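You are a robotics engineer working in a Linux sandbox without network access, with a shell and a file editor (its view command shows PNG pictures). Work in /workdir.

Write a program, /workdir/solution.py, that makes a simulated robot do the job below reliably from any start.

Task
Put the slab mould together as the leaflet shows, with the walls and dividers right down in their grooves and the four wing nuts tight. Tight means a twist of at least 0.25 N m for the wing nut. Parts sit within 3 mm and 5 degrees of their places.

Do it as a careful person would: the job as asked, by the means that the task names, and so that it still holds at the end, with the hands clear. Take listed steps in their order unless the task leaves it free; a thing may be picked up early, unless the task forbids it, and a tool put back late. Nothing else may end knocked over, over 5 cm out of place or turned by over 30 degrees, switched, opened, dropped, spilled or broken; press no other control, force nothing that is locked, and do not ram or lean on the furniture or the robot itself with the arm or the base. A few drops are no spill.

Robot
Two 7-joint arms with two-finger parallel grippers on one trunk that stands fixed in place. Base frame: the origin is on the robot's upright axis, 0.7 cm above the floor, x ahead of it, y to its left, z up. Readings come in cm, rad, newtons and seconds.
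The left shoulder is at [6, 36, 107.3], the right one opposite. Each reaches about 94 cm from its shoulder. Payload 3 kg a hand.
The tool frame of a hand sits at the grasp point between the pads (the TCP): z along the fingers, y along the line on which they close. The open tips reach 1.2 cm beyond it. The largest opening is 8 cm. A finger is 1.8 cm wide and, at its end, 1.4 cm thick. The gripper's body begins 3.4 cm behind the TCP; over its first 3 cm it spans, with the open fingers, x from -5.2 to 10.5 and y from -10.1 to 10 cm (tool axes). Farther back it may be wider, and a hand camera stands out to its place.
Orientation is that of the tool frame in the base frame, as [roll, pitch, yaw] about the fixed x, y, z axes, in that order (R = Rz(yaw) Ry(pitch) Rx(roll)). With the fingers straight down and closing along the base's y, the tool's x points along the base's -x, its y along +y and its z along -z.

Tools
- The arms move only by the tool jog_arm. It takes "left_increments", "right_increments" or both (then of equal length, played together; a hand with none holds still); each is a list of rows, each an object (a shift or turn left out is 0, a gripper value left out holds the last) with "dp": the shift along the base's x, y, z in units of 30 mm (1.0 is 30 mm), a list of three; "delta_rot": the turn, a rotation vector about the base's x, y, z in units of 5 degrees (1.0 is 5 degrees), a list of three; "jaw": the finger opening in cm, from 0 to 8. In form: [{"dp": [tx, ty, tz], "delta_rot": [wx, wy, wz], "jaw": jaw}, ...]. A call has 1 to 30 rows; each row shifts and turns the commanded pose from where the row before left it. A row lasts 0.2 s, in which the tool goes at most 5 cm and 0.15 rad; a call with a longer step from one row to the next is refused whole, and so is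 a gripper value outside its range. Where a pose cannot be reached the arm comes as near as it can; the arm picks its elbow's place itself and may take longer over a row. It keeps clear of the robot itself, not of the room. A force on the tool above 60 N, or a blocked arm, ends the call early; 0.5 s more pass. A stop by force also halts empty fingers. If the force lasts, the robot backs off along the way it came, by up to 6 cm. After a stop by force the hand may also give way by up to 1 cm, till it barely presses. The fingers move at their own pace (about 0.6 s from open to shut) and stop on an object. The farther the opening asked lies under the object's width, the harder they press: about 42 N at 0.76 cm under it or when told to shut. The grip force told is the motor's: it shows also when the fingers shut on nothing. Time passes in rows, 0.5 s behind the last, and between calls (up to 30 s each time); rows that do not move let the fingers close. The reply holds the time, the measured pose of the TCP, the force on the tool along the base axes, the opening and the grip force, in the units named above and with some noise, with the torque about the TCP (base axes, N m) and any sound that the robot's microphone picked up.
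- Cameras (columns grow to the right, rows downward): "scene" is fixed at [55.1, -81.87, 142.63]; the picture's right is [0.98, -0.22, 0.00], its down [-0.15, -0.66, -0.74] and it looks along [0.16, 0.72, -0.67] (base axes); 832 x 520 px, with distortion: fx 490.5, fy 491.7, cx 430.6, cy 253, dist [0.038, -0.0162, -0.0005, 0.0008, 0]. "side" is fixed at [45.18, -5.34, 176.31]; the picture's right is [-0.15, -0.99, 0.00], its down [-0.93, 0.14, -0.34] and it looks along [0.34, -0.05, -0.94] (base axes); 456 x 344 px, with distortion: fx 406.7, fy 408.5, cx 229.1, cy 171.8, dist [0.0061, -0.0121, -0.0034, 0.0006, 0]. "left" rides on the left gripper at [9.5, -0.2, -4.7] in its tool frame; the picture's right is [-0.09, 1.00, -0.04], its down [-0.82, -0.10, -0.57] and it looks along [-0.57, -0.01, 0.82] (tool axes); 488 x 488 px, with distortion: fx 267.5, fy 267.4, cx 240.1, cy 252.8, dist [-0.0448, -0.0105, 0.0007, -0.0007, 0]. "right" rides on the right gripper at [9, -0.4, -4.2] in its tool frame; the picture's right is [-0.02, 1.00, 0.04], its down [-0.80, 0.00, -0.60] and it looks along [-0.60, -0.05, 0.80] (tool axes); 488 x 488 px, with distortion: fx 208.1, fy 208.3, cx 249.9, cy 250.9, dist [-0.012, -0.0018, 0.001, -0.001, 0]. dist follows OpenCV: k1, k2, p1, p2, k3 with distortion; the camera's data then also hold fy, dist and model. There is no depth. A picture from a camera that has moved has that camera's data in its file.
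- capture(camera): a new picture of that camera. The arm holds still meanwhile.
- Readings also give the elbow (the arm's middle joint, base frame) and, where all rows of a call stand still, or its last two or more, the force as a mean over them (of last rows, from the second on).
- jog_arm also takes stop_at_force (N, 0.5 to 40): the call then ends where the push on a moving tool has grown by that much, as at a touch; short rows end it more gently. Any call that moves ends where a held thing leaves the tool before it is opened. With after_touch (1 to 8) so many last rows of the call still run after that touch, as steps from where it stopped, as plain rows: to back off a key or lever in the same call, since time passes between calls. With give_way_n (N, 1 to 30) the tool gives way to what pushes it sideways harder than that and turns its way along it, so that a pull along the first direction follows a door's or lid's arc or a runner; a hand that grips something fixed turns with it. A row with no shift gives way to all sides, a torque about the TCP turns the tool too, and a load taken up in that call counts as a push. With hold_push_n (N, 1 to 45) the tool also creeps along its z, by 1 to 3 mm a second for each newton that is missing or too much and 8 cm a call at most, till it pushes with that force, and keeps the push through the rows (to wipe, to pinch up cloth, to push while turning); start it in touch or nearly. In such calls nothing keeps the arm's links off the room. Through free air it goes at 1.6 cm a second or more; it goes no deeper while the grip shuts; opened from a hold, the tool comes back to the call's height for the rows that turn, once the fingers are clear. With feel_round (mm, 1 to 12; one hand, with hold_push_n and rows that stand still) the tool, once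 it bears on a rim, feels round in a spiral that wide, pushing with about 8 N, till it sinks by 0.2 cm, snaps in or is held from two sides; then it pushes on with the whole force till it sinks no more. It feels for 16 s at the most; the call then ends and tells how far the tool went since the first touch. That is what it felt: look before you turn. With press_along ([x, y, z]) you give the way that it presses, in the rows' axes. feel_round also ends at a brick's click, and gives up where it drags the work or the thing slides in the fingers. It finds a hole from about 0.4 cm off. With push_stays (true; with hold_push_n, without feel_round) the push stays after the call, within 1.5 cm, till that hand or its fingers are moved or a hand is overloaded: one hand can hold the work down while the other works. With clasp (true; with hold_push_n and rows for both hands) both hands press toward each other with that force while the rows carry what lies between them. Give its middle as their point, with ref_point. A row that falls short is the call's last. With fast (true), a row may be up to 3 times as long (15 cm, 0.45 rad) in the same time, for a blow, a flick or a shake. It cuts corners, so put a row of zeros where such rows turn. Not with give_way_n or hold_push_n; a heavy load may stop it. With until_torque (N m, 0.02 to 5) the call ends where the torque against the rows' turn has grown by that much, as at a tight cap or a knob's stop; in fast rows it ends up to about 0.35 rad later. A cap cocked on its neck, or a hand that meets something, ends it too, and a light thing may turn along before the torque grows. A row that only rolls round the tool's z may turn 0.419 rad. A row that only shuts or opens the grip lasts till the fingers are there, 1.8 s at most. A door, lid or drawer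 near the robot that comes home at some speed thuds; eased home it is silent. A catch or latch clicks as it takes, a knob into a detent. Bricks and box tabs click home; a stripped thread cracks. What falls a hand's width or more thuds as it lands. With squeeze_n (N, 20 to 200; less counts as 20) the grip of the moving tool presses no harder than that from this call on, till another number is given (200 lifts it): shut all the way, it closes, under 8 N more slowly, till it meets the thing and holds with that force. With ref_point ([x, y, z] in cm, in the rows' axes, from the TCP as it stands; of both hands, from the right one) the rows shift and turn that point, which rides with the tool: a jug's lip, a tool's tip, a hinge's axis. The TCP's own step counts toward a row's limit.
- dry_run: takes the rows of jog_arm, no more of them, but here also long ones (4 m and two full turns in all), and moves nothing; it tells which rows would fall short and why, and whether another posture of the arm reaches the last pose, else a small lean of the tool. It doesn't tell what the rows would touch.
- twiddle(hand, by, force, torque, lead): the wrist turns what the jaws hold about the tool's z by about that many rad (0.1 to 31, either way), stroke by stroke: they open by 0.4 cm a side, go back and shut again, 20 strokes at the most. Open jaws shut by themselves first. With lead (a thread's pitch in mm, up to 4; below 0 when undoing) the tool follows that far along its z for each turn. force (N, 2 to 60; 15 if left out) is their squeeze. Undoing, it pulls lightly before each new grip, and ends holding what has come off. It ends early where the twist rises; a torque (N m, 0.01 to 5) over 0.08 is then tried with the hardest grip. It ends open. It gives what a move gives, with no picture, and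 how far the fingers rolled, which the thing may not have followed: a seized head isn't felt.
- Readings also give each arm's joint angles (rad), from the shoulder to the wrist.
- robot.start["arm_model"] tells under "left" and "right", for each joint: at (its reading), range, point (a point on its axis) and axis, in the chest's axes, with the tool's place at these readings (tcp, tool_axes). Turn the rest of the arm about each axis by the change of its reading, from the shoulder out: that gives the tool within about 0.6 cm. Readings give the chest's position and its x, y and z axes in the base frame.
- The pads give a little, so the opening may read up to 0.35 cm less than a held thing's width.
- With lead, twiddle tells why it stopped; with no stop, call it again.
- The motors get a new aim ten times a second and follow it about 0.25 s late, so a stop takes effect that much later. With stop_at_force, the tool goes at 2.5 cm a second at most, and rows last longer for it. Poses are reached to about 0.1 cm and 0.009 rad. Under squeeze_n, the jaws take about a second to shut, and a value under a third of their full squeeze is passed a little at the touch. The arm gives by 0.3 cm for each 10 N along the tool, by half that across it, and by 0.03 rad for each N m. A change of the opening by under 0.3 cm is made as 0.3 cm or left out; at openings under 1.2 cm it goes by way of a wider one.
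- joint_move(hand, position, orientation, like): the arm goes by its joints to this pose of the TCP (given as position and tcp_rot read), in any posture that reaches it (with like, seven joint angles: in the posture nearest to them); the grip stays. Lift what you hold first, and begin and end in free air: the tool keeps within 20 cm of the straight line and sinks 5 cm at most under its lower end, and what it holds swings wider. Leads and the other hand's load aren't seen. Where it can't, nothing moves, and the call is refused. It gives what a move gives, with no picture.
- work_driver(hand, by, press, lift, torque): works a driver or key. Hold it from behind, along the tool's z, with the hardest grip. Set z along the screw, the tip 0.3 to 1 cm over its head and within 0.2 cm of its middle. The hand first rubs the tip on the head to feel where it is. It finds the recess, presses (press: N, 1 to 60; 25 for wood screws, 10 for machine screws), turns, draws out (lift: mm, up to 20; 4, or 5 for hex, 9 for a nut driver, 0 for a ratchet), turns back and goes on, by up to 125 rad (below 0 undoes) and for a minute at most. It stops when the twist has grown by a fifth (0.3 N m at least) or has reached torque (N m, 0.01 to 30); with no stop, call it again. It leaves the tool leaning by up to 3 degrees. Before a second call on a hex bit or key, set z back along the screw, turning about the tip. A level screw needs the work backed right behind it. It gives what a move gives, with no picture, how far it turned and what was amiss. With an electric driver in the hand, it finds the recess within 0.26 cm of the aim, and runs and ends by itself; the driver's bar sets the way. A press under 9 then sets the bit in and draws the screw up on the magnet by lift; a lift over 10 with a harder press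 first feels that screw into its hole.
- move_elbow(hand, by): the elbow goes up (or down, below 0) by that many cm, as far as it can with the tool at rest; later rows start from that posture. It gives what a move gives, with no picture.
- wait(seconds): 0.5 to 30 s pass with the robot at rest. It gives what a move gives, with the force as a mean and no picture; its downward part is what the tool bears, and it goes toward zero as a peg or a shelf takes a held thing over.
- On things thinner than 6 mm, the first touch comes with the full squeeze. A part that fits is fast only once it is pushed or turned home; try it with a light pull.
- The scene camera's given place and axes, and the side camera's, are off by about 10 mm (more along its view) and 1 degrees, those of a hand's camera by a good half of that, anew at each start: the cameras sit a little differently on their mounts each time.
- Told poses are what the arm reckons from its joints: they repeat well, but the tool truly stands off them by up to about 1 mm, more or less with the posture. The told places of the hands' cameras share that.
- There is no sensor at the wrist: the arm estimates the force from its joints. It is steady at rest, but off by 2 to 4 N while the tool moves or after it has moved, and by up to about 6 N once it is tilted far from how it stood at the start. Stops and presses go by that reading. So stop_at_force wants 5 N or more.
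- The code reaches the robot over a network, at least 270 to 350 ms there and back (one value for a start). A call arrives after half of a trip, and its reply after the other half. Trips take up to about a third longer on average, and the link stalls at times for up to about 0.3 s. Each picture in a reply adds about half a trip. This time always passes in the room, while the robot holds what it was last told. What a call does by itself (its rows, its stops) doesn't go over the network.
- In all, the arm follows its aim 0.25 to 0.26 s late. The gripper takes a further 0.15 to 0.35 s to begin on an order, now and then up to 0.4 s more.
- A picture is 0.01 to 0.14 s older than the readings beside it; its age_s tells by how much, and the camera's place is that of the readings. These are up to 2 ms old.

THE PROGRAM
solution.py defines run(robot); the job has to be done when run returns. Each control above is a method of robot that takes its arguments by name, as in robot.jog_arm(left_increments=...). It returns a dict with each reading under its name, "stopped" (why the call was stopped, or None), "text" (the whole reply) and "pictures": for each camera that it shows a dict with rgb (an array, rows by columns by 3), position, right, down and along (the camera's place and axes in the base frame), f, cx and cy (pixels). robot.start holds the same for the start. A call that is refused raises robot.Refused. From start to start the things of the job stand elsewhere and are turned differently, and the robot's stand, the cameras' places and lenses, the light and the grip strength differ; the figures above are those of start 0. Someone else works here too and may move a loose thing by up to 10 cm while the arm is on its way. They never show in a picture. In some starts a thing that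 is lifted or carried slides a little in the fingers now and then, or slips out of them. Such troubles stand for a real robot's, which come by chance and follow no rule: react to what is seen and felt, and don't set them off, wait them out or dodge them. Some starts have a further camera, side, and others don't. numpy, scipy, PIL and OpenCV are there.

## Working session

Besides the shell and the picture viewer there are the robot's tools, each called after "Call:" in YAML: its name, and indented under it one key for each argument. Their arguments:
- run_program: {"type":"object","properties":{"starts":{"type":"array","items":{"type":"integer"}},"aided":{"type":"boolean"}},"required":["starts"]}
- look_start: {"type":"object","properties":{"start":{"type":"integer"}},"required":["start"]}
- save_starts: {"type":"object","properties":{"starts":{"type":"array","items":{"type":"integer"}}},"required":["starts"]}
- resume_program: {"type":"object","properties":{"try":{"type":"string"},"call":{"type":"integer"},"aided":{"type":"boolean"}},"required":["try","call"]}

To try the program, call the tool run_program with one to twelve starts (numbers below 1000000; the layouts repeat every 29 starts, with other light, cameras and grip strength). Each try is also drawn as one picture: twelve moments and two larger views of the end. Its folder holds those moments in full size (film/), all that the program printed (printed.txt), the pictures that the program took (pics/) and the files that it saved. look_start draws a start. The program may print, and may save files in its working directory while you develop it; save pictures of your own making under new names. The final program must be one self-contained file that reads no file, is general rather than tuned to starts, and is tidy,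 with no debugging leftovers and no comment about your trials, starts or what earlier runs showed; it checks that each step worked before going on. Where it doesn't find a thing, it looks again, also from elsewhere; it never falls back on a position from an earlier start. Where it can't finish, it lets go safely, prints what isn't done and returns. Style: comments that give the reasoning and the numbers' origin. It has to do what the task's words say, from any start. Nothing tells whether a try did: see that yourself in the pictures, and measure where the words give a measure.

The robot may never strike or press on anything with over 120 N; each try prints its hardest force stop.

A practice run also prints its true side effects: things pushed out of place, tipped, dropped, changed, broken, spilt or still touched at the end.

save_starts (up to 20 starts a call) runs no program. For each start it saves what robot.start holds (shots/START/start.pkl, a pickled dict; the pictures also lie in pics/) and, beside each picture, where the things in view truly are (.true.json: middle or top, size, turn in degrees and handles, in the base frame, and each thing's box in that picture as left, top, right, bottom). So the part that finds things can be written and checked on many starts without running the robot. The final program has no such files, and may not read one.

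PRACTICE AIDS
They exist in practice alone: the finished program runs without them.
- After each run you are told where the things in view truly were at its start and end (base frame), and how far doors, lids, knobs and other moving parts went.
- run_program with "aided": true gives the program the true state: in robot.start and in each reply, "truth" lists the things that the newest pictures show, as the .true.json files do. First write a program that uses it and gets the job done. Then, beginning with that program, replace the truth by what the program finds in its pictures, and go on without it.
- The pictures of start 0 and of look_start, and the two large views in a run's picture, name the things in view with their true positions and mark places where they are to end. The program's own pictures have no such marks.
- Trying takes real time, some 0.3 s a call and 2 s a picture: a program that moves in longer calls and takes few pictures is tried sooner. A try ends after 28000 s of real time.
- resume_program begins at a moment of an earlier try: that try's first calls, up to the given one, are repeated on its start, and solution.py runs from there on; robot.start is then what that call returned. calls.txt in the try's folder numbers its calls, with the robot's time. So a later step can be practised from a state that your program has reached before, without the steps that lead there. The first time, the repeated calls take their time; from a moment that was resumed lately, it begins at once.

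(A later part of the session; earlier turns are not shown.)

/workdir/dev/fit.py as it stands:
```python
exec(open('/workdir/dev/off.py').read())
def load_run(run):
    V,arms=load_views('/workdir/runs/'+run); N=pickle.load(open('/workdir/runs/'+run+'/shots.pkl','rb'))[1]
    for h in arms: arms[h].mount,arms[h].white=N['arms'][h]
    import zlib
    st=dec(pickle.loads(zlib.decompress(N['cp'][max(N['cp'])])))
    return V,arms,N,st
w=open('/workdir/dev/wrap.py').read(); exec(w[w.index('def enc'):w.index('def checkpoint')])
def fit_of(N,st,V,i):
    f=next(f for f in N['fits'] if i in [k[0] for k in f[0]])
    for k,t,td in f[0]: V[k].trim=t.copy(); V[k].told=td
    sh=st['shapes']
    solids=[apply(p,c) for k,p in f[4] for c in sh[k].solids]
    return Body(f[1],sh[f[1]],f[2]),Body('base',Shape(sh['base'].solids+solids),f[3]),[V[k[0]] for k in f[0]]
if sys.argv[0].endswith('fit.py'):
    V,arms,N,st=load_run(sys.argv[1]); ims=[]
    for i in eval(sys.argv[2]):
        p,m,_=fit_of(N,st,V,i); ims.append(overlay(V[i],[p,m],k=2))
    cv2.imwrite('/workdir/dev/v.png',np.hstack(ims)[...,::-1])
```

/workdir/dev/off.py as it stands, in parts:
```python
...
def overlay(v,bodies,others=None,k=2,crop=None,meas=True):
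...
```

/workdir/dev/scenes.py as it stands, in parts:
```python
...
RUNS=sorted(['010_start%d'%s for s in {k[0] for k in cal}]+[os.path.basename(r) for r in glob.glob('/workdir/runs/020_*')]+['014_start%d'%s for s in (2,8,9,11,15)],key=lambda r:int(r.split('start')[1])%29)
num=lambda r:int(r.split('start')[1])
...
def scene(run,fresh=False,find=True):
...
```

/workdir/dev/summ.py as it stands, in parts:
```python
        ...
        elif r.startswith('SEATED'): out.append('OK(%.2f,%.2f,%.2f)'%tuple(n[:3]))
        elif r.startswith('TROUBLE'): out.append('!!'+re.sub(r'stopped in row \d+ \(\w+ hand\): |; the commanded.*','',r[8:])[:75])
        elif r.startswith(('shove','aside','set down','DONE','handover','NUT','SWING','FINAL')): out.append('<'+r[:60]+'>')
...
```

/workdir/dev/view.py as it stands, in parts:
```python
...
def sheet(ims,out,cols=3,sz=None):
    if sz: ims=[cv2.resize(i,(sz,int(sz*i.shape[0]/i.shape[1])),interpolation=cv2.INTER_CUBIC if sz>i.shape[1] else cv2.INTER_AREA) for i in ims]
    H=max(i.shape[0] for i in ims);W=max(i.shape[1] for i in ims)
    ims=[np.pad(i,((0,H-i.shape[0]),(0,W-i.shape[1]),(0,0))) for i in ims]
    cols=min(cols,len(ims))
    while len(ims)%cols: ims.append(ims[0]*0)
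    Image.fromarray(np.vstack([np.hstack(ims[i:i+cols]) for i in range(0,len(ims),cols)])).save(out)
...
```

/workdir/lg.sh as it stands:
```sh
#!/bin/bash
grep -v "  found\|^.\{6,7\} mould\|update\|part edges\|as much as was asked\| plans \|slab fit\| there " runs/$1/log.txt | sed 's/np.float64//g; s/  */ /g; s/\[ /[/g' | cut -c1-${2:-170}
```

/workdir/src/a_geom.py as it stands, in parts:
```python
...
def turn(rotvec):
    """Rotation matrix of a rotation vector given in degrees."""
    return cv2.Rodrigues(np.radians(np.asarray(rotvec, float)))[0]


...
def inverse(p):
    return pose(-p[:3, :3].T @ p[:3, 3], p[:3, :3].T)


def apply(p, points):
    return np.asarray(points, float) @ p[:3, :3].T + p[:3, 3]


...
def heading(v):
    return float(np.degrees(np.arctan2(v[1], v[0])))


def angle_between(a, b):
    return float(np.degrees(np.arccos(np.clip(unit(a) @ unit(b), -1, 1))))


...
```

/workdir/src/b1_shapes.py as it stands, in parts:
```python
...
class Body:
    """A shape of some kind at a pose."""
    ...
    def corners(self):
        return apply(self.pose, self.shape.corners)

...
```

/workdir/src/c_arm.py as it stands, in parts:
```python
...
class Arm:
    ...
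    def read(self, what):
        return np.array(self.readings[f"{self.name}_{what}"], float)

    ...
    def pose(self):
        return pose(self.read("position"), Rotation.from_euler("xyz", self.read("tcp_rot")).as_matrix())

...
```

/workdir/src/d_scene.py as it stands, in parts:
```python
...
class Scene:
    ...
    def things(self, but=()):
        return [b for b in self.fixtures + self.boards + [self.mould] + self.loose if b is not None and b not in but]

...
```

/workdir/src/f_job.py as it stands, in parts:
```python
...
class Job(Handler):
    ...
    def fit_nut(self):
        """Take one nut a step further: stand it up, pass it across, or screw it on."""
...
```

Call:
run_program:
  starts: [29,33,36,40,43,75,77]

```text
start 29: the program ran to its end; ended at 368 s after 145 calls; force stops 0; side effects: none; picture: runs/022_start29/film.png
truly, at the start (base frame, cm): slab mould base middle [79.1, -11.7, 78.0], turned -95.0 degrees; long mould wall middle [77.3, 27.8, 76.9], turned 178.0 degrees; short mould wall middle [82.8, 17.2, 76.9], turned 178.0 degrees; long white divider middle [69.1, -29.8, 76.5], turned 174.0 degrees; short blue divider middle [68.3, -38.0, 76.5], turned 174.0 degrees; clamp bar middle [54.7, -27.5, 74.7], turned -95.0 degrees; long mould wall middle [77.1, 22.9, 76.9], turned 178.0 degrees; short mould wall middle [84.0, 12.2, 76.9], turned -2.0 degrees; long white divider middle [68.9, -32.6, 76.5], turned 173.0 degrees; short blue divider middle [67.9, -42.1, 76.5], turned 174.0 degrees; clamp bar middle [67.9, -49.0, 74.7], turned -180.0 degrees; wing nut middle [72.0, 19.4, 75.1], turned -122.0 degrees; wing nut middle [70.6, 11.0, 75.1], turned 134.0 degrees; wing nut middle [66.3, 19.0, 75.1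], turned -111.0 degrees; wing nut middle [62.9, 9.3, 74.1], turned 156.0 degrees; divider board middle [68.2, -39.5, 74.4], turned -96.0 degrees
truly, at the end (base frame, cm): slab mould base middle [79.1, -11.7, 78.0], turned -95.0 degrees; long mould wall middle [77.6, 28.2, 76.9], turned 176.0 degrees; short mould wall middle [82.9, 17.5, 76.9], turned 177.0 degrees; long white divider middle [69.1, -29.8, 76.5], turned 174.0 degrees; short blue divider middle [68.3, -38.0, 76.5], turned 174.0 degrees; clamp bar middle [54.7, -27.5, 74.7], turned -95.0 degrees; long mould wall middle [77.3, 23.3, 76.9], turned 176.0 degrees; short mould wall middle [84.0, 12.5, 76.9], turned -4.0 degrees; long white divider middle [68.9, -32.6, 76.5], turned 173.0 degrees; short blue divider middle [67.9, -42.1, 76.5], turned 174.0 degrees; clamp bar middle [67.9, -49.0, 74.7], turned -180.0 degrees; wing nut middle [72.1, 19.8, 75.1], turned -123.0 degrees; wing nut middle [70.6, 11.5, 75.1], turned 133.0 degrees; wing nut middle [66.5, 19.6, 75.1], turned -112.0 degrees; wing nut middle [58.6, 9.0, 73.9], turned 86.0 degrees; divider board middle [68.2, -39.5, 74.4], turned -96.0 degrees
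Trying again: found no way to move the wing nut
Trying again: found no way to move the wing nut

start 33: the program ran to its end; ended at 484 s after 195 calls; force stops 0; side effects: none; picture: runs/022_start33/film.png
truly, at the start (base frame, cm): slab mould base middle [80.3, 2.0, 79.4], turned 174.0 degrees; long mould wall middle [82.5, 40.3, 78.3], turned 170.0 degrees; short mould wall middle [86.4, 29.5, 78.3], turned 170.0 degrees; long white divider middle [73.1, -18.4, 78.0], turned 180.0 degrees; short blue divider middle [72.5, -27.6, 78.0], turned 179.0 degrees; clamp bar middle [73.4, -33.9, 76.3], turned -180.0 degrees; long mould wall middle [81.7, 35.6, 78.3], turned 170.0 degrees; short mould wall middle [85.6, 24.8, 78.3], turned -10.0 degrees; long white divider middle [71.0, -22.8, 78.0], turned -166.0 degrees; short blue divider middle [74.2, -29.2, 78.0], turned 179.0 degrees; clamp bar middle [73.0, -38.4, 76.3], turned 180.0 degrees; wing nut middle [73.7, 30.8, 76.6], turned 38.0 degrees; wing nut middle [72.5, 26.4, 76.3], turned -143.0 degrees; wing nut middle [65.0, 33.4, 75.6], turned 162.0 degrees; wing nut middle [66.4, 22.6, 75.6], turned -106.0 degrees; divider board middle [73.1, -27.9, 75.9], turned -90.0 degrees
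truly, at the end (base frame, cm): slab mould base middle [80.3, 2.0, 79.4], turned 174.0 degrees; long mould wall middle [82.5, 40.3, 78.3], turned 170.0 degrees; short mould wall middle [86.5, 29.5, 78.3], turned 170.0 degrees; long white divider middle [73.1, -18.4, 78.0], turned 180.0 degrees; short blue divider middle [72.5, -27.6, 78.0], turned 179.0 degrees; clamp bar middle [73.4, -33.9, 76.3], turned -180.0 degrees; long mould wall middle [81.7, 35.6, 78.3], turned 170.0 degrees; short mould wall middle [85.7, 24.8, 78.3], turned -10.0 degrees; long white divider middle [71.0, -22.8, 78.0], turned -166.0 degrees; short blue divider middle [74.2, -29.2, 78.0], turned 179.0 degrees; clamp bar middle [73.0, -38.4, 76.3], turned 180.0 degrees; wing nut middle [73.7, 30.8, 76.6], turned 38.0 degrees; wing nut middle [61.1, 26.3, 75.9], turned -168.0 degrees; wing nut middle [64.9, 49.6, 75.6], turned 77.0 degrees; wing nut middle [71.6, 52.4, 75.6], turned -27.0 degrees; wall board middle [81.2, 32.7, 75.9], turned -100.0 degrees
Trying again: the fingers met something above the wing nut

start 36: the program ran to its end; ended at 413 s after 161 calls; force stops 0; side effects: none; picture: runs/022_start36/film.png
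truly, at the start (base frame, cm): slab mould base middle [80.9, -4.6, 79.0], turned 83.0 degrees; long mould wall middle [77.2, 32.0, 77.8], turned 173.0 degrees; short mould wall middle [82.0, 20.5, 77.8], turned 173.0 degrees; long white divider middle [71.7, -25.3, 77.5], turned 164.0 degrees; short blue divider middle [68.6, -33.1, 77.5], turned 164.0 degrees; clamp bar middle [67.5, -44.1, 75.6], turned 157.0 degrees; long mould wall middle [76.6, 26.9, 77.8], turned 173.0 degrees; short mould wall middle [81.4, 15.4, 77.8], turned -7.0 degrees; long white divider middle [70.3, -30.7, 77.5], turned 164.0 degrees; short blue divider middle [68.8, -37.4, 77.5], turned 158.0 degrees; clamp bar middle [61.1, -46.5, 75.6], turned 149.0 degrees; wing nut middle [70.3, 20.5, 76.0], turned -70.0 degrees; wing nut middle [67.2, 17.6, 76.0], turned -18.0 degrees; wing nut middle [61.1, 20.7, 75.7], turned -34.0 degrees; wing nut middle [62.2, 13.8, 74.9], turned -142.0 degrees; wall board middle [76.2, 23.8, 75.2], turned -97.0 degrees
truly, at the end (base frame, cm): slab mould base middle [80.9, -4.6, 79.0], turned 83.0 degrees; long mould wall middle [77.8, 32.5, 77.8], turned 171.0 degrees; short mould wall middle [82.3, 20.9, 77.8], turned 171.0 degrees; long white divider middle [71.7, -25.3, 77.5], turned 164.0 degrees; short blue divider middle [68.6, -33.1, 77.5], turned 164.0 degrees; clamp bar middle [67.5, -44.1, 75.6], turned 157.0 degrees; long mould wall middle [77.0, 27.4, 77.8], turned 171.0 degrees; short mould wall middle [81.5, 15.8, 77.8], turned -9.0 degrees; long white divider middle [70.3, -30.7, 77.5], turned 164.0 degrees; short blue divider middle [68.8, -37.4, 77.5], turned 158.0 degrees; clamp bar middle [61.1, -46.5, 75.6], turned 149.0 degrees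; wing nut middle [70.6, 21.3, 76.0], turned -72.0 degrees; wing nut middle [67.3, 18.4, 76.0], turned -20.0 degrees; wing nut middle [57.1, 10.7, 75.2], turned 169.0 degrees; wing nut middle [56.3, 4.7, 74.7], turned -87.0 degrees; divider board middle [68.7, -36.4, 75.2], turned -106.0 degrees
Trying again: found no way to move the wing nut

start 40: the program ran to its end; ended at 399 s after 154 calls; force stops 0; side effects: none; picture: runs/022_start40/film.png
truly, at the start (base frame, cm): slab mould base middle [81.6, 3.6, 79.5], turned -86.0 degrees; long mould wall middle [75.4, 39.4, 78.4], turned -172.0 degrees; short mould wall middle [82.4, 30.4, 78.4], turned -172.0 degrees; long white divider middle [81.8, -19.0, 78.0], turned 169.0 degrees; short blue divider middle [82.6, -26.7, 78.0], turned 161.0 degrees; clamp bar middle [78.1, -36.8, 76.3], turned 167.0 degrees; long mould wall middle [76.1, 34.8, 78.4], turned -172.0 degrees; short mould wall middle [83.1, 25.8, 78.4], turned 8.0 degrees; long white divider middle [79.6, -23.3, 78.0], turned 161.0 degrees; short blue divider middle [79.6, -32.6, 78.0], turned 168.0 degrees; clamp bar middle [77.9, -40.4, 76.3], turned 168.0 degrees; wing nut middle [69.4, 30.8, 76.7], turned -27.0 degrees; wing nut middle [72.0, 25.6, 76.7], turned -96.0 degrees; wing nut middle [63.1, 25.7, 76.4], turned 161.0 degrees; wing nut middle [61.6, 21.6, 75.7], turned 171.0 degrees; wall board middle [76.5, 32.0, 76.0], turned -82.0 degrees
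truly, at the end (base frame, cm): slab mould base middle [81.6, 3.6, 79.5], turned -86.0 degrees; long mould wall middle [75.4, 39.5, 78.4], turned -172.0 degrees; short mould wall middle [82.4, 30.5, 78.4], turned -172.0 degrees; long white divider middle [81.8, -19.0, 78.0], turned 169.0 degrees; short blue divider middle [82.6, -26.7, 78.0], turned 161.0 degrees; clamp bar middle [78.1, -36.8, 76.3], turned 167.0 degrees; long mould wall middle [76.1, 34.8, 78.4], turned -172.0 degrees; short mould wall middle [83.1, 25.8, 78.4], turned 8.0 degrees; long white divider middle [79.6, -23.3, 78.0], turned 161.0 degrees; short blue divider middle [79.6, -32.6, 78.0], turned 168.0 degrees; clamp bar middle [77.9, -40.4, 76.3], turned 168.0 degrees; wing nut middle [69.5, 30.8, 76.7], turned -27.0 degrees; wing nut middle [72.1, 25.6, 76.7], turned -96.0 degrees; wing nut middle [59.6, 0.7, 75.6], turned 93.0 degrees; wing nut middle [60.1, 17.2, 75.6], turned 96.0 degrees; wall board middle [76.5, 32.0, 76.0], turned -82.0 degrees
Trying again: found no way to move the wing nut

start 43: the program ran to its end; ended at 410 s after 159 calls; force stops 0; side effects: none; picture: runs/022_start43/film.png
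truly, at the start (base frame, cm): slab mould base middle [75.7, 5.1, 78.7], turned -79.0 degrees; long mould wall middle [74.4, 42.0, 77.6], turned -175.0 degrees; short mould wall middle [81.0, 32.3, 77.6], turned -175.0 degrees; long white divider middle [77.9, -17.3, 77.2], turned 177.0 degrees; short blue divider middle [76.1, -27.2, 77.2], turned -179.0 degrees; clamp bar middle [78.5, -33.2, 75.5], turned -4.0 degrees; long mould wall middle [74.8, 37.1, 77.6], turned -175.0 degrees; short mould wall middle [82.8, 27.6, 77.6], turned 5.0 degrees; long white divider middle [77.7, -21.4, 77.2], turned 177.0 degrees; short blue divider middle [77.4, -29.5, 77.2], turned 177.0 degrees; clamp bar middle [75.4, -38.0, 75.5], turned 180.0 degrees; wing nut middle [68.6, 32.2, 75.9], turned -44.0 degrees; wing nut middle [69.5, 23.1, 74.8], turned 155.0 degrees; wing nut middle [59.2, 32.4, 75.0], turned 106.0 degrees; wing nut middle [66.2, 25.8, 75.6], turned 90.0 degrees; divider board middle [77.5, -27.0, 75.1], turned -93.0 degrees
truly, at the end (base frame, cm): slab mould base middle [75.7, 5.1, 78.7], turned -79.0 degrees; long mould wall middle [74.7, 42.0, 77.6], turned -175.0 degrees; short mould wall middle [81.3, 32.3, 77.6], turned -175.0 degrees; long white divider middle [77.9, -17.3, 77.2], turned 177.0 degrees; short blue divider middle [76.1, -27.2, 77.2], turned -179.0 degrees; clamp bar middle [78.5, -33.2, 75.5], turned -4.0 degrees; long mould wall middle [75.1, 37.2, 77.6], turned -175.0 degrees; short mould wall middle [83.1, 27.6, 77.6], turned 5.0 degrees; long white divider middle [77.7, -21.4, 77.2], turned 177.0 degrees; short blue divider middle [77.4, -29.5, 77.2], turned 177.0 degrees; clamp bar middle [75.4, -38.0, 75.5], turned 180.0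 degrees; wing nut middle [69.0, 32.2, 75.9], turned -44.0 degrees; wing nut middle [69.6, 23.1, 74.8], turned 152.0 degrees; wing nut middle [56.2, 42.5, 75.1], turned -129.0 degrees; wing nut middle [67.0, 25.9, 75.4], turned 94.0 degrees; wall board middle [75.6, 34.3, 75.1], turned -85.0 degrees
Trying again: no free way for the left hand
Trying again: found no way to move the wing nut
Trying again: found no way to move the wing nut
Trying again: found no way to move the wing nut

start 75: the program ran to its end; ended at 388 s after 155 calls; force stops 0; side effects: none; picture: runs/022_start75/film.png
truly, at the start (base frame, cm): slab mould base middle [73.4, -4.1, 78.8], turned -3.0 degrees; long mould wall middle [73.3, 35.9, 77.7], turned 172.0 degrees; short mould wall middle [77.5, 25.2, 77.7], turned 172.0 degrees; long white divider middle [77.6, -23.3, 77.4], turned -176.0 degrees; short blue divider middle [75.9, -31.4, 77.4], turned 8.0 degrees; clamp bar middle [74.1, -39.4, 75.7], turned 176.0 degrees; long mould wall middle [72.6, 31.2, 77.7], turned 172.0 degrees; short mould wall middle [76.9, 20.4, 77.7], turned -8.0 degrees; long white divider middle [76.3, -27.4, 77.4], turned -177.0 degrees; short blue divider middle [75.5, -35.4, 77.4], turned 175.0 degrees; clamp bar middle [74.7, -43.4, 75.7], turned 175.0 degrees; wing nut middle [67.7, 26.4, 75.8], turned -96.0 degrees; wing nut middle [64.8, 23.9, 76.0], turned 130.0 degrees; wing nut middle [55.8, 25.6, 75.0], turned 113.0 degrees; wing nut middle [63.6, 15.7, 75.0], turned -175.0 degrees; wall board middle [72.2, 28.3, 75.3], turned -98.0 degrees
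truly, at the end (base frame, cm): slab mould base middle [73.4, -4.1, 78.8], turned -3.0 degrees; long mould wall middle [73.3, 35.9, 77.7], turned 172.0 degrees; short mould wall middle [77.5, 25.2, 77.7], turned 172.0 degrees; long white divider middle [77.6, -23.3, 77.4], turned -176.0 degrees; short blue divider middle [75.9, -31.4, 77.4], turned 8.0 degrees; clamp bar middle [74.1, -39.4, 75.7], turned 176.0 degrees; long mould wall middle [72.6, 31.2, 77.7], turned 172.0 degrees; short mould wall middle [76.9, 20.4, 77.7], turned -8.0 degrees; long white divider middle [76.3, -27.4, 77.4], turned -177.0 degrees; short blue divider middle [75.5, -35.4, 77.4], turned 175.0 degrees; clamp bar middle [74.7, -43.4, 75.7], turned 175.0 degrees; wing nut middle [67.7, 26.4, 75.8], turned -96.0 degrees; wing nut middle [64.8, 23.9, 76.0], turned 130.0 degrees; wing nut middle [55.8, 25.6, 75.0], turned 113.0 degrees; wing nut middle [77.1, 47.8, 75.3], turned 160.0 degrees; wall board middle [72.2, 28.3, 75.3], turned -98.0 degrees
Trying again: found no way to move the wing nut
Trying again: no free way for the left hand
Trying again: no free way for the left hand
Trying again: no free way for the left hand

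start 77: the program ran to its end; ended at 276 s after 111 calls; force stops 0; side effects: none; picture: runs/022_start77/film.png
truly, at the start (base frame, cm): slab mould base middle [77.7, -8.9, 78.7], turned -86.0 degrees; long mould wall middle [69.4, 29.3, 77.6], turned -173.0 degrees; short mould wall middle [76.2, 21.9, 77.6], turned -173.0 degrees; long white divider middle [70.6, -27.4, 77.3], turned -173.0 degrees; short blue divider middle [73.4, -37.0, 77.3], turned 166.0 degrees; clamp bar middle [72.3, -45.4, 75.6], turned -179.0 degrees; long mould wall middle [70.0, 24.6, 77.6], turned -173.0 degrees; short mould wall middle [76.9, 15.3, 77.6], turned 7.0 degrees; long white divider middle [73.2, -33.0, 77.3], turned -176.0 degrees; short blue divider middle [73.6, -41.0, 77.3], turned -177.0 degrees; clamp bar middle [74.1, -49.0, 75.6], turned -177.0 degrees; wing nut middle [63.3, 18.7, 76.0], turned 163.0 degrees; wing nut middle [66.8, 14.5, 75.7], turned -111.0 degrees; wing nut middle [58.7, 18.8, 76.0], turned 131.0 degrees; wing nut middle [58.7, 13.6, 76.0], turned 21.0 degrees; wall board middle [70.3, 21.7, 75.3], turned -83.0 degrees
truly, at the end (base frame, cm): slab mould base middle [77.7, -8.9, 78.7], turned -86.0 degrees; long mould wall middle [69.4, 29.3, 77.6], turned -173.0 degrees; short mould wall middle [76.2, 21.9, 77.6], turned -173.0 degrees; long white divider middle [70.6, -27.4, 77.3], turned -173.0 degrees; short blue divider middle [73.4, -37.0, 77.3], turned 166.0 degrees; clamp bar middle [72.3, -45.4, 75.6], turned -179.0 degrees; long mould wall middle [70.0, 24.6, 77.6], turned -173.0 degrees; short mould wall middle [76.9, 15.3, 77.6], turned 7.0 degrees; long white divider middle [73.2, -33.0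, 77.3], turned -176.0 degrees; short blue divider middle [73.6, -41.0, 77.3], turned -177.0 degrees; clamp bar middle [74.1, -49.0, 75.6], turned -177.0 degrees; wing nut middle [63.3, 18.7, 76.0], turned 163.0 degrees; wing nut middle [66.8, 14.5, 75.7], turned -111.0 degrees; wing nut middle [58.7, 18.8, 76.0], turned 131.0 degrees; wing nut middle [58.7, 13.6, 76.0], turned 21.0 degrees; wall board middle [70.3, 21.7, 75.3], turned -83.0 degrees
Trying again: found no way to move the wing nut
Trying again: found no way to move the wing nut
Trying again: found no way to move the wing nut
Trying again: found no way to move the wing nut
```

```bash
cd /workdir; for s in 29 33 36 40 43 75 77; do echo == $s; ./lg.sh 022_start$s 130 | grep -v "CHECKPOINT\|free spots\|elbow\|aside\|nut fit\|File\|missing \[\]\|^ *J\.\|raise\|experiment\|step()\|^$\|During\|Traceback\|self\.\|^[A-Za-z.]*Error\|Trouble:\|def step" | sed 's/stopped in row//; s/(left hand): the push grew by the amount asked.*one//; s/wing nut//; s/pick left/pick/; s/off \[.*\] open/open/'| cut -c1-90; done
```

```text
== 29
 181.5 pick  [63.1 9.5 75.2] y-25 tilt0 open 3.06 cost 12.00
 195.8 left 0.10 grip 0.82 span 2.66 dz 0.12 [-0.6 -1.8 3.1]
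 203.9 set down [57.7 8.3 75.3] y-90 tilt0 left -0.25 [0.7 -0.1 1.1]
 219.8 TROUBLE found no way to move the 
 337.4 TROUBLE found no way to move the 
== 33
 183.6 pick  [66.3 22.6 76.1] y-104 tilt0 open 4.00 cost 1.71
 198.8 left 0.01 grip 1.69 span 2.60 dz 0.01 [0.9 0.5 -0.4]
 205.1 set down [60.9 25.4 76.1] y-90 tilt0 left -0.21 [-0.1 0.6 2. ]
 236.9 pick  [72.4 26.6 76.8] y32 tilt10 open 3.00 cost 8.85
 252.5 left 0.23 grip 1.84 span 2.60 dz 0.24 [0.3 0.4 2.1]
 260.7 set down [59.6 13.8 76.2] y0 tilt10 left -0.40 [0.6 0.6 0.4]
 294.4 pick  [65.2 33.6 76.6] y1 tilt0 open 3.28 cost 15.80
 312.2 TROUBLE the fingers met something above the 
 344.1 pick  [65.2 33.6 76.6] y1 tilt0 open 3.28 cost 15.75
 362.0 left 0.17 grip 1.23 span 2.88 dz 0.25 [0. -0.2 5.5]
 370.0 set down [64.4 49.5 76.9] y-75 tilt0 left -0.19 [-0.1 1.2 1.3]
 403.2 pick  [60.6 25.7 75.9] y-2 tilt0 open 3.67 cost 6.05
 421.9 left 0.24 grip 3.31 span 3.27 dz 0.23 [1.6 1.3 0.7]
 431.4 set down [71.5 52.3 76.1] y60 tilt0 left -0.39 [-0.4 -0.4 0.6]
 464.2 pick  [59.7 14.1 76.2] y-96 tilt15 open 3.49 cost 13.00
 472.3 left 0.02 grip 3.27 span 3.25 dz 0.09 [-0.8 -0.4 2.8]
 480.2 set down [61.2 26.4 76.7] y-90 tilt50 left 0.04 [0.8 3.1 0. ]
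 ~~~~~~~~~~^^^
 ~~~~~~~~~^^^^^^^^^^^^^^^^^^^^^^^^^^^^
== 36
 200.2 pick  [61. 20.4 76.5] y59 tilt10 open 5.10 cost 4.42
 218.4 left 0.01 grip 3.54 span 3.70 dz -0.26 [-1. -1.1 0.2]
 229.7 set down [57.4 11.1 75.9] y-90 tilt55 left -0.14 [-2.6 -0.2 0.7]
 262.1 pick  [62. 14. 75.9] y-138 tilt0 open 3.00 cost 16.00
 274.1 left 0.17 grip 0.86 span 2.76 dz 0.22 [-1. -1.1 0.6]
 282.1 set down [57.1 3.9 76.1] y-90 tilt0 left -0.41 [-0.4 -1.2 -0.4]
 297.7 TROUBLE found no way to move the 
== 40
 181.8 pick  [63.2 26. 77.1] y70 tilt0 open 4.78 cost 2.21
 198.6 left -0.06 grip 3.22 span 3.38 dz -0.06 [2.5 -0.6 2.6]
 207.4 set down [59.7 1. 76.2] y-0 tilt0 left -0.13 [0.2 -1.2 1.8]
 241.3 pick  [61.7 21.9 76.8] y13 tilt0 open 3.25 cost 14.25
 254.6 left 0.12 grip 1.17 span 2.85 dz 0.14 [1.6 -0.1 3.4]
 263.7 set down [59.6 8.3 77. ] y-75 tilt0 left -0.28 [1.5 -0.8 1.8]
 315.3 pick  [60.5 8.2 76.3] y-109 tilt0 open 3.98 cost 7.71
 325.6 left 0.03 grip 1.77 span 2.58 dz 0.04 [0.9 -0.1 2.2]
 333.4 set down [59.7 17.4 76.4] y-90 tilt0 left -0.85 [-0.3 -0.3 1.6]
 365.4 TROUBLE found no way to move the 
== 43
 210.5 pick  [59.5 32.4 76.2] y92 tilt0 open 4.31 cost 10.78
 235.3 left 0.03 grip 1.66 span 2.91 dz -0.15 [0.6 0.9 -1.7]
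 235.3 TROUBLE no free way for the left hand
 242.2 set down [59.4 32.5 76.1] y92 tilt0 left -0.02 [1.2 1. 0.2]
 258.4 TROUBLE found no way to move the 
 268.0 STOP left None [0.1 -0.3 0. ] ['heard: thud']
 379.9 TROUBLE found no way to move the 
 409.9 TROUBLE found no way to move the 
 ~~~~^^
 ~~~~~~~~~~~~^^^^^^^^^
 ~~~~~~~~~~^^^
 ~~~~~~~~~^^^^^^^^^^^^^^^^^^^^^^^^^^^^
 ^^^^^^^^^^^^^^^^^^^^^^^^^^^^^^^^^^^^^^^
== 75
 184.0 pick  [63.6 16. 75.7] y-87 tilt0 open 4.84 cost 2.21
 197.6 left 0.04 grip 3.36 span 3.44 dz -0.20 [0. 0.6 -0.7]
 204.2 set down [56.6 17.7 75.5] y-90 tilt0 left -0.19 [0.4 0.2 0.5]
 239.8 pick  [56.6 17.7 75.9] y-90 tilt15 open 4.84 cost 8.51
 253.7 left -0.03 grip 3.28 span 3.44 dz -0.19 [0.3 0.7 -3.4]
 263.9 set down [77.3 48.5 76.1] y-120 tilt45 left -0.25 [-1.2 1.5 -2.1]
 282.9 TROUBLE found no way to move the 
 317.7 pick  [76.5 48.2 76.1] y54 tilt0 open 4.29 cost 10.11
 317.7 TROUBLE no free way for the left hand
 352.6 pick  [76.5 48.2 76.1] y54 tilt0 open 4.29 cost 10.11
 352.6 TROUBLE no free way for the left hand
 387.8 pick  [76.5 48.2 76.1] y54 tilt0 open 4.29 cost 10.11
 387.8 TROUBLE no free way for the left hand
 ~~~~^^
 ~~~~~~~~~~~~^^^^^^^^^
 ~~~~~~~~~^^^^^^
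 ~~~~~~~~~~~^^^^^^^^^^^^^^^^^^^^^^^^^^^^^^^^^^^^^^^^^^^^
 ~~~~~~~~~~^^^
 ~~~~~~~~~^^^^^^^^^^^^^^^^^^^^^^^^^^^^
 ^^^^^^^^^^^^^^^^^^^^^^^^^^^^^^^^^^^^^^^
== 77
 184.3 TROUBLE found no way to move the 
 214.4 TROUBLE found no way to move the 
 244.1 TROUBLE found no way to move the 
 275.5 TROUBLE found no way to move the 
 ~~~~^^
 ~~~~~~~~~~~~^^^^^^^^^
 ~~~~~~~~~~^^^
 ~~~~~~~~~^^^^^^^^^^^^^^^^^^^^^^^^^^^^
 ^^^^^^^^^^^^^^^^^^^^^^^^^^^^^^^^^^^^^^^
```

```bash
cd /workdir && grep "update\|found wing\|CHECK\|TROUBLE\|nut fit" runs/022_start29/log.txt | sed "s/('long.*clamp b', [0-9.]*),//" | tail -14 | cut -c1-150;  grep "update\|found wing\|CHECK\|TROUBLE\|nut fit" runs/022_start40/log.txt | sed "s/('long.*clamp b', [0-9.]*),//" | tail -12 | cut -c1-150; grep "update\|found wing\|CHECK\|TROUBLE\|nut fit" runs/022_start75/log.txt | sed "s/('long.*clamp b', [0-9.]*),//" | tail -20 | head -10| cut -c1-150
```

```text
 181.5 update [ ('wing nu', 0.98), ('wing nu', 1.0), ('wing nu', 1.0), ('wing nu', 1.0)]
 181.5 nut fit 0.53 (array([ 0.01, -0.07, -0.23]), array([0.47, 0.88, 0.  ]))
 207.9 CHECKPOINT 83 step cpu 24
 219.8 update [ ('wing nu', 0.6), ('wing nu', 0.74), ('wing nu', 0.71), ('wing nu', 0.22)]
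 219.8   found wing nut None
 219.8 TROUBLE found no way to move the wing nut
 306.6 update [ ('wing nu', 0.67), ('wing nu', 0.72), ('wing nu', 0.73)]
 306.6   found wing nut (array([58.64,  9.02, 73.92]), 91, array([-0.23,  0.97,  0.  ]))
 306.6 CHECKPOINT 124 step cpu 35
 322.1 update [ ('wing nu', 0.58), ('wing nu', 0.72), ('wing nu', 0.66), ('wing nu', 0.97)]
 337.4 update [ ('wing nu', 0.52), ('wing nu', 0.88), ('wing nu', 0.81), ('wing nu', 0.87)]
 337.4 nut fit 0.49 (array([ 0.13,  0.17, -0.65]), array([0., 0., 1.]))
 337.4 TROUBLE found no way to move the wing nut
 367.8 update [ ('wing nu', 0.54), ('wing nu', 0.71), ('wing nu', 0.68), ('wing nu', 0.77)]
 267.7 CHECKPOINT 103 step cpu 31
 279.9 update [ ('wing nu', 1.0), ('wing nu', 1.0), ('wing nu', 0.97), ('wing nu', 0.43)]
 297.1 update [ ('wing nu', 9.0), ('wing nu', 9.0), ('wing nu', 0.86), ('wing nu', 0.48)]
 297.1 nut fit 0.58 (array([ 0.27, -0.07, -0.53]), array([0., 0., 1.]))
 315.3 update [ ('wing nu', 1.0), ('wing nu', 9.0), ('wing nu', 0.98), ('wing nu', 0.45)]
 315.3 nut fit 0.55 (array([ 0.92, -0.09, -0.41]), array([-0.62,  0.78,  0.  ]))
 337.8 CHECKPOINT 131 step cpu 40
 349.7 update [ ('wing nu', 1.0), ('wing nu', 1.0), ('wing nu', 1.0), ('wing nu', 0.57)]
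 365.4 update [ ('wing nu', 1.0), ('wing nu', 0.98), ('wing nu', 0.97), ('wing nu', 0.63)]
 365.4 nut fit 0.57 (array([ 0.71, -0.01, -0.3 ]), array([0., 0., 1.]))
 365.4 TROUBLE found no way to move the wing nut
 399.3 update [ ('wing nu', 1.0), ('wing nu', 0.99), ('wing nu', 1.0), ('wing nu', 0.88)]
 282.9 update [ ('wing nu', 1.0), ('wing nu', 1.0), ('wing nu', 0.0), ('wing nu', 0.33)]
 282.9   found wing nut (array([76.67, 47.94, 75.12]), -141, array([0.62, 0.78, 0.  ]))
 282.9   found wing nut (array([76.77, 47.84, 75.15]), 33, array([-0.5 ,  0.87, -0.  ]))
 282.9 TROUBLE found no way to move the wing nut
 282.9 CHECKPOINT 119 step cpu 39
 298.5 update [ ('wing nu', 1.0), ('wing nu', 1.0), ('wing nu', 0.99), ('wing nu', 0.95)]
 317.7 update [ ('wing nu', 0.93), ('wing nu', 0.94), ('wing nu', 0.6), ('wing nu', 0.63)]
 317.7 nut fit -1.00 False
 317.7 TROUBLE no free way for the left hand
 317.7 CHECKPOINT 131 step cpu 51
```

```bash
cd /workdir && cat > /tmp/t4.py <<'EOF'
exec(open('/workdir/dev/fit.py').read()); import zlib
ims=[]
for run,t,c in (('022_start29',337.4,(58.6,9,73.9)),('022_start40',365.4,(60.1,17.2,75.6)),('022_start75',282.9,(55.8,25.6,75)),('022_start75',282.9,(77.1,47.8,75.3))):
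    V,arms,N,st=load_run(run); vs=[v for v in V if v.pic['t']<=t+.05][-3:]
    n,m=fit_nut(Body('wing nut',st['shapes']['wing nut'],None),np.array(c),vs,[st['mould']])
    print(m,n.pose is not None and (n.centre,n.pose[2,:3]),[(round(heading(c-v.pose[:3,3])),round(angle_between(v.pose[:3,3]-c,Z)),round(np.linalg.norm(v.pose[:3,3]-c))) for v in vs])
    ims+=[overlay(v,[n] if n.pose is not None else [],k=3,crop=(np.array(c),40)) for v in vs]
sheet(ims,'/workdir/dev/v.png',6)
EOF
python3 /tmp/t4.py
```

```text
0.49505818 (array([58.76 ,  9.186, 73.277]), array([0., 0., 1.])) [(36, 30, 18), (1, 6, 18), (-95, 30, 18)]
0.57305956 (array([60.145, 17.425, 75.042]), array([0., 0., 1.])) [(27, 32, 19), (-29, 8, 18), (-97, 31, 19)]
0.6544637 (array([55.927, 25.733, 74.84 ]), array([-0.574,  0.819,  0.   ])) [(72, 25, 29), (-3, 9, 27), (-68, 26, 30)]
0.77349424 (array([76.831, 48.059, 74.972]), array([0.666, 0.746, 0.   ])) [(53, 58, 50), (41, 52, 43), (21, 47, 38)]
```

View /workdir/dev/v.png

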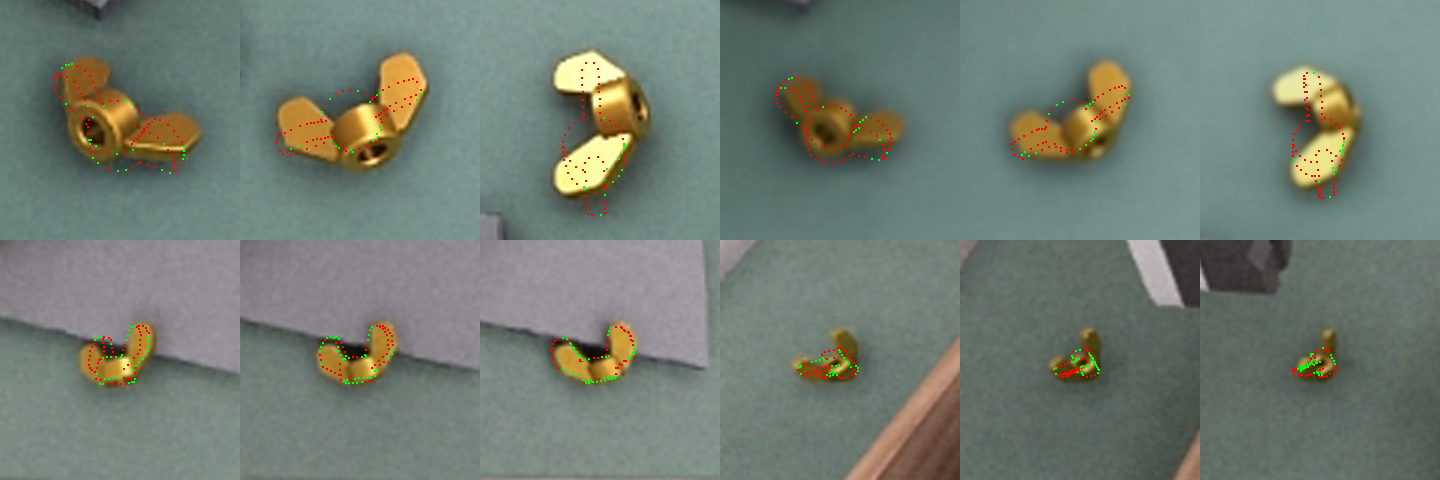

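```bash
cd /workdir && cat > /tmp/t5.py <<'EOF'
exec(open('/workdir/dev/scenes.py').read())
for run in RUNS[::2]:
    J,V,vs=scene(run); s=num(run)%29
    for t in things(s):
        if t['name']=='wall board':
            b=min(J.boards,key=lambda b:np.linalg.norm(b.corners.mean(0)[:2]-t['centre'][:2]))
            T=pose(t['centre'],turn(t['turn']*Z)) if 'turn' in t else print(t)
            c=apply(inverse(T),b.corners)[::2,:2]; print(s,t['size'],(abs(c)-np.array(t['size'][:2])/2).round(1).ravel())
EOF
python3 /tmp/t5.py
```

```text
{'name': 'wall board', 'centre': [77.6, 27.1, 76.0], 'size': [20.4, 31.0, 2.1], 'yaw': -88.0, 'tilt': 0, 'foot_top_z': [74.9, 77.0], 'box': [167, 157, 334, 347]}Traceback (most recent call last):
  File "/tmp/t5.py", line 8, in <module>
    c=apply(inverse(T),b.corners)[::2,:2]; print(s,t['size'],(abs(c)-np.array(t['size'][:2])/2).round(1).ravel())
            ~~~~~~~^^^
  File "/workdir/src/a_geom.py", line 52, in inverse
    return pose(-p[:3, :3].T @ p[:3, 3], p[:3, :3].T)
                 ~^^^^^^^^
TypeError: 'NoneType' object is not subscriptable
```

```bash
cd /workdir && sed -i "s/'turn'/'yaw'/g" /tmp/t5.py && python3 /tmp/t5.py
```

```text
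2 [20.4, 31.0, 2.1] [-0.1 -0.2 -0.2 -0.3  0.1 -0.3 -0.3 -0.3]
4 [20.0, 30.5, 2.1] [ 0.1 -0.2 -0.1  0.  -0.2 -0.   0.2 -0.2]
6 [20.2, 30.8, 2.1] [-0.   0.7  0.3  0.6  0.   0.   0.2  0.1]
8 [20.0, 30.5, 2.1] [-0.1 -0.   0.1  0.  -0.2 -0.1  0.2 -0.1]
12 [19.5, 29.7, 2.0] [-0.1 -0.   0.2 -0.1  0.1 -0.1  0.   0. ]
14 [20.4, 31.0, 2.1] [-0.   0.2  0.1  0.3 -0.2 -0.1  0.2 -0.2]
16 [20.2, 30.8, 2.1] [ 0.1 -0.2  0.  -0.2  0.2 -0.2 -0.1 -0.1]
18 [20.3, 30.9, 2.1] [ 0.  -0.1 -0.1 -0.1 -0.1 -0.1  0.1 -0.2]
22 [19.8, 30.1, 2.1] [-0.1  0.1  0.   0.  -0.  -0.1 -0.  -0. ]
26 [21.4, 32.6, 2.2] [-0.1  0.2  0.1  0.1  0.1 -0.4 -0.1 -0.2]
28 [20.1, 30.7, 2.1] [ 0.1 -0.1  0.1 -0.  -0.  -0.1  0.2 -0.2]
```

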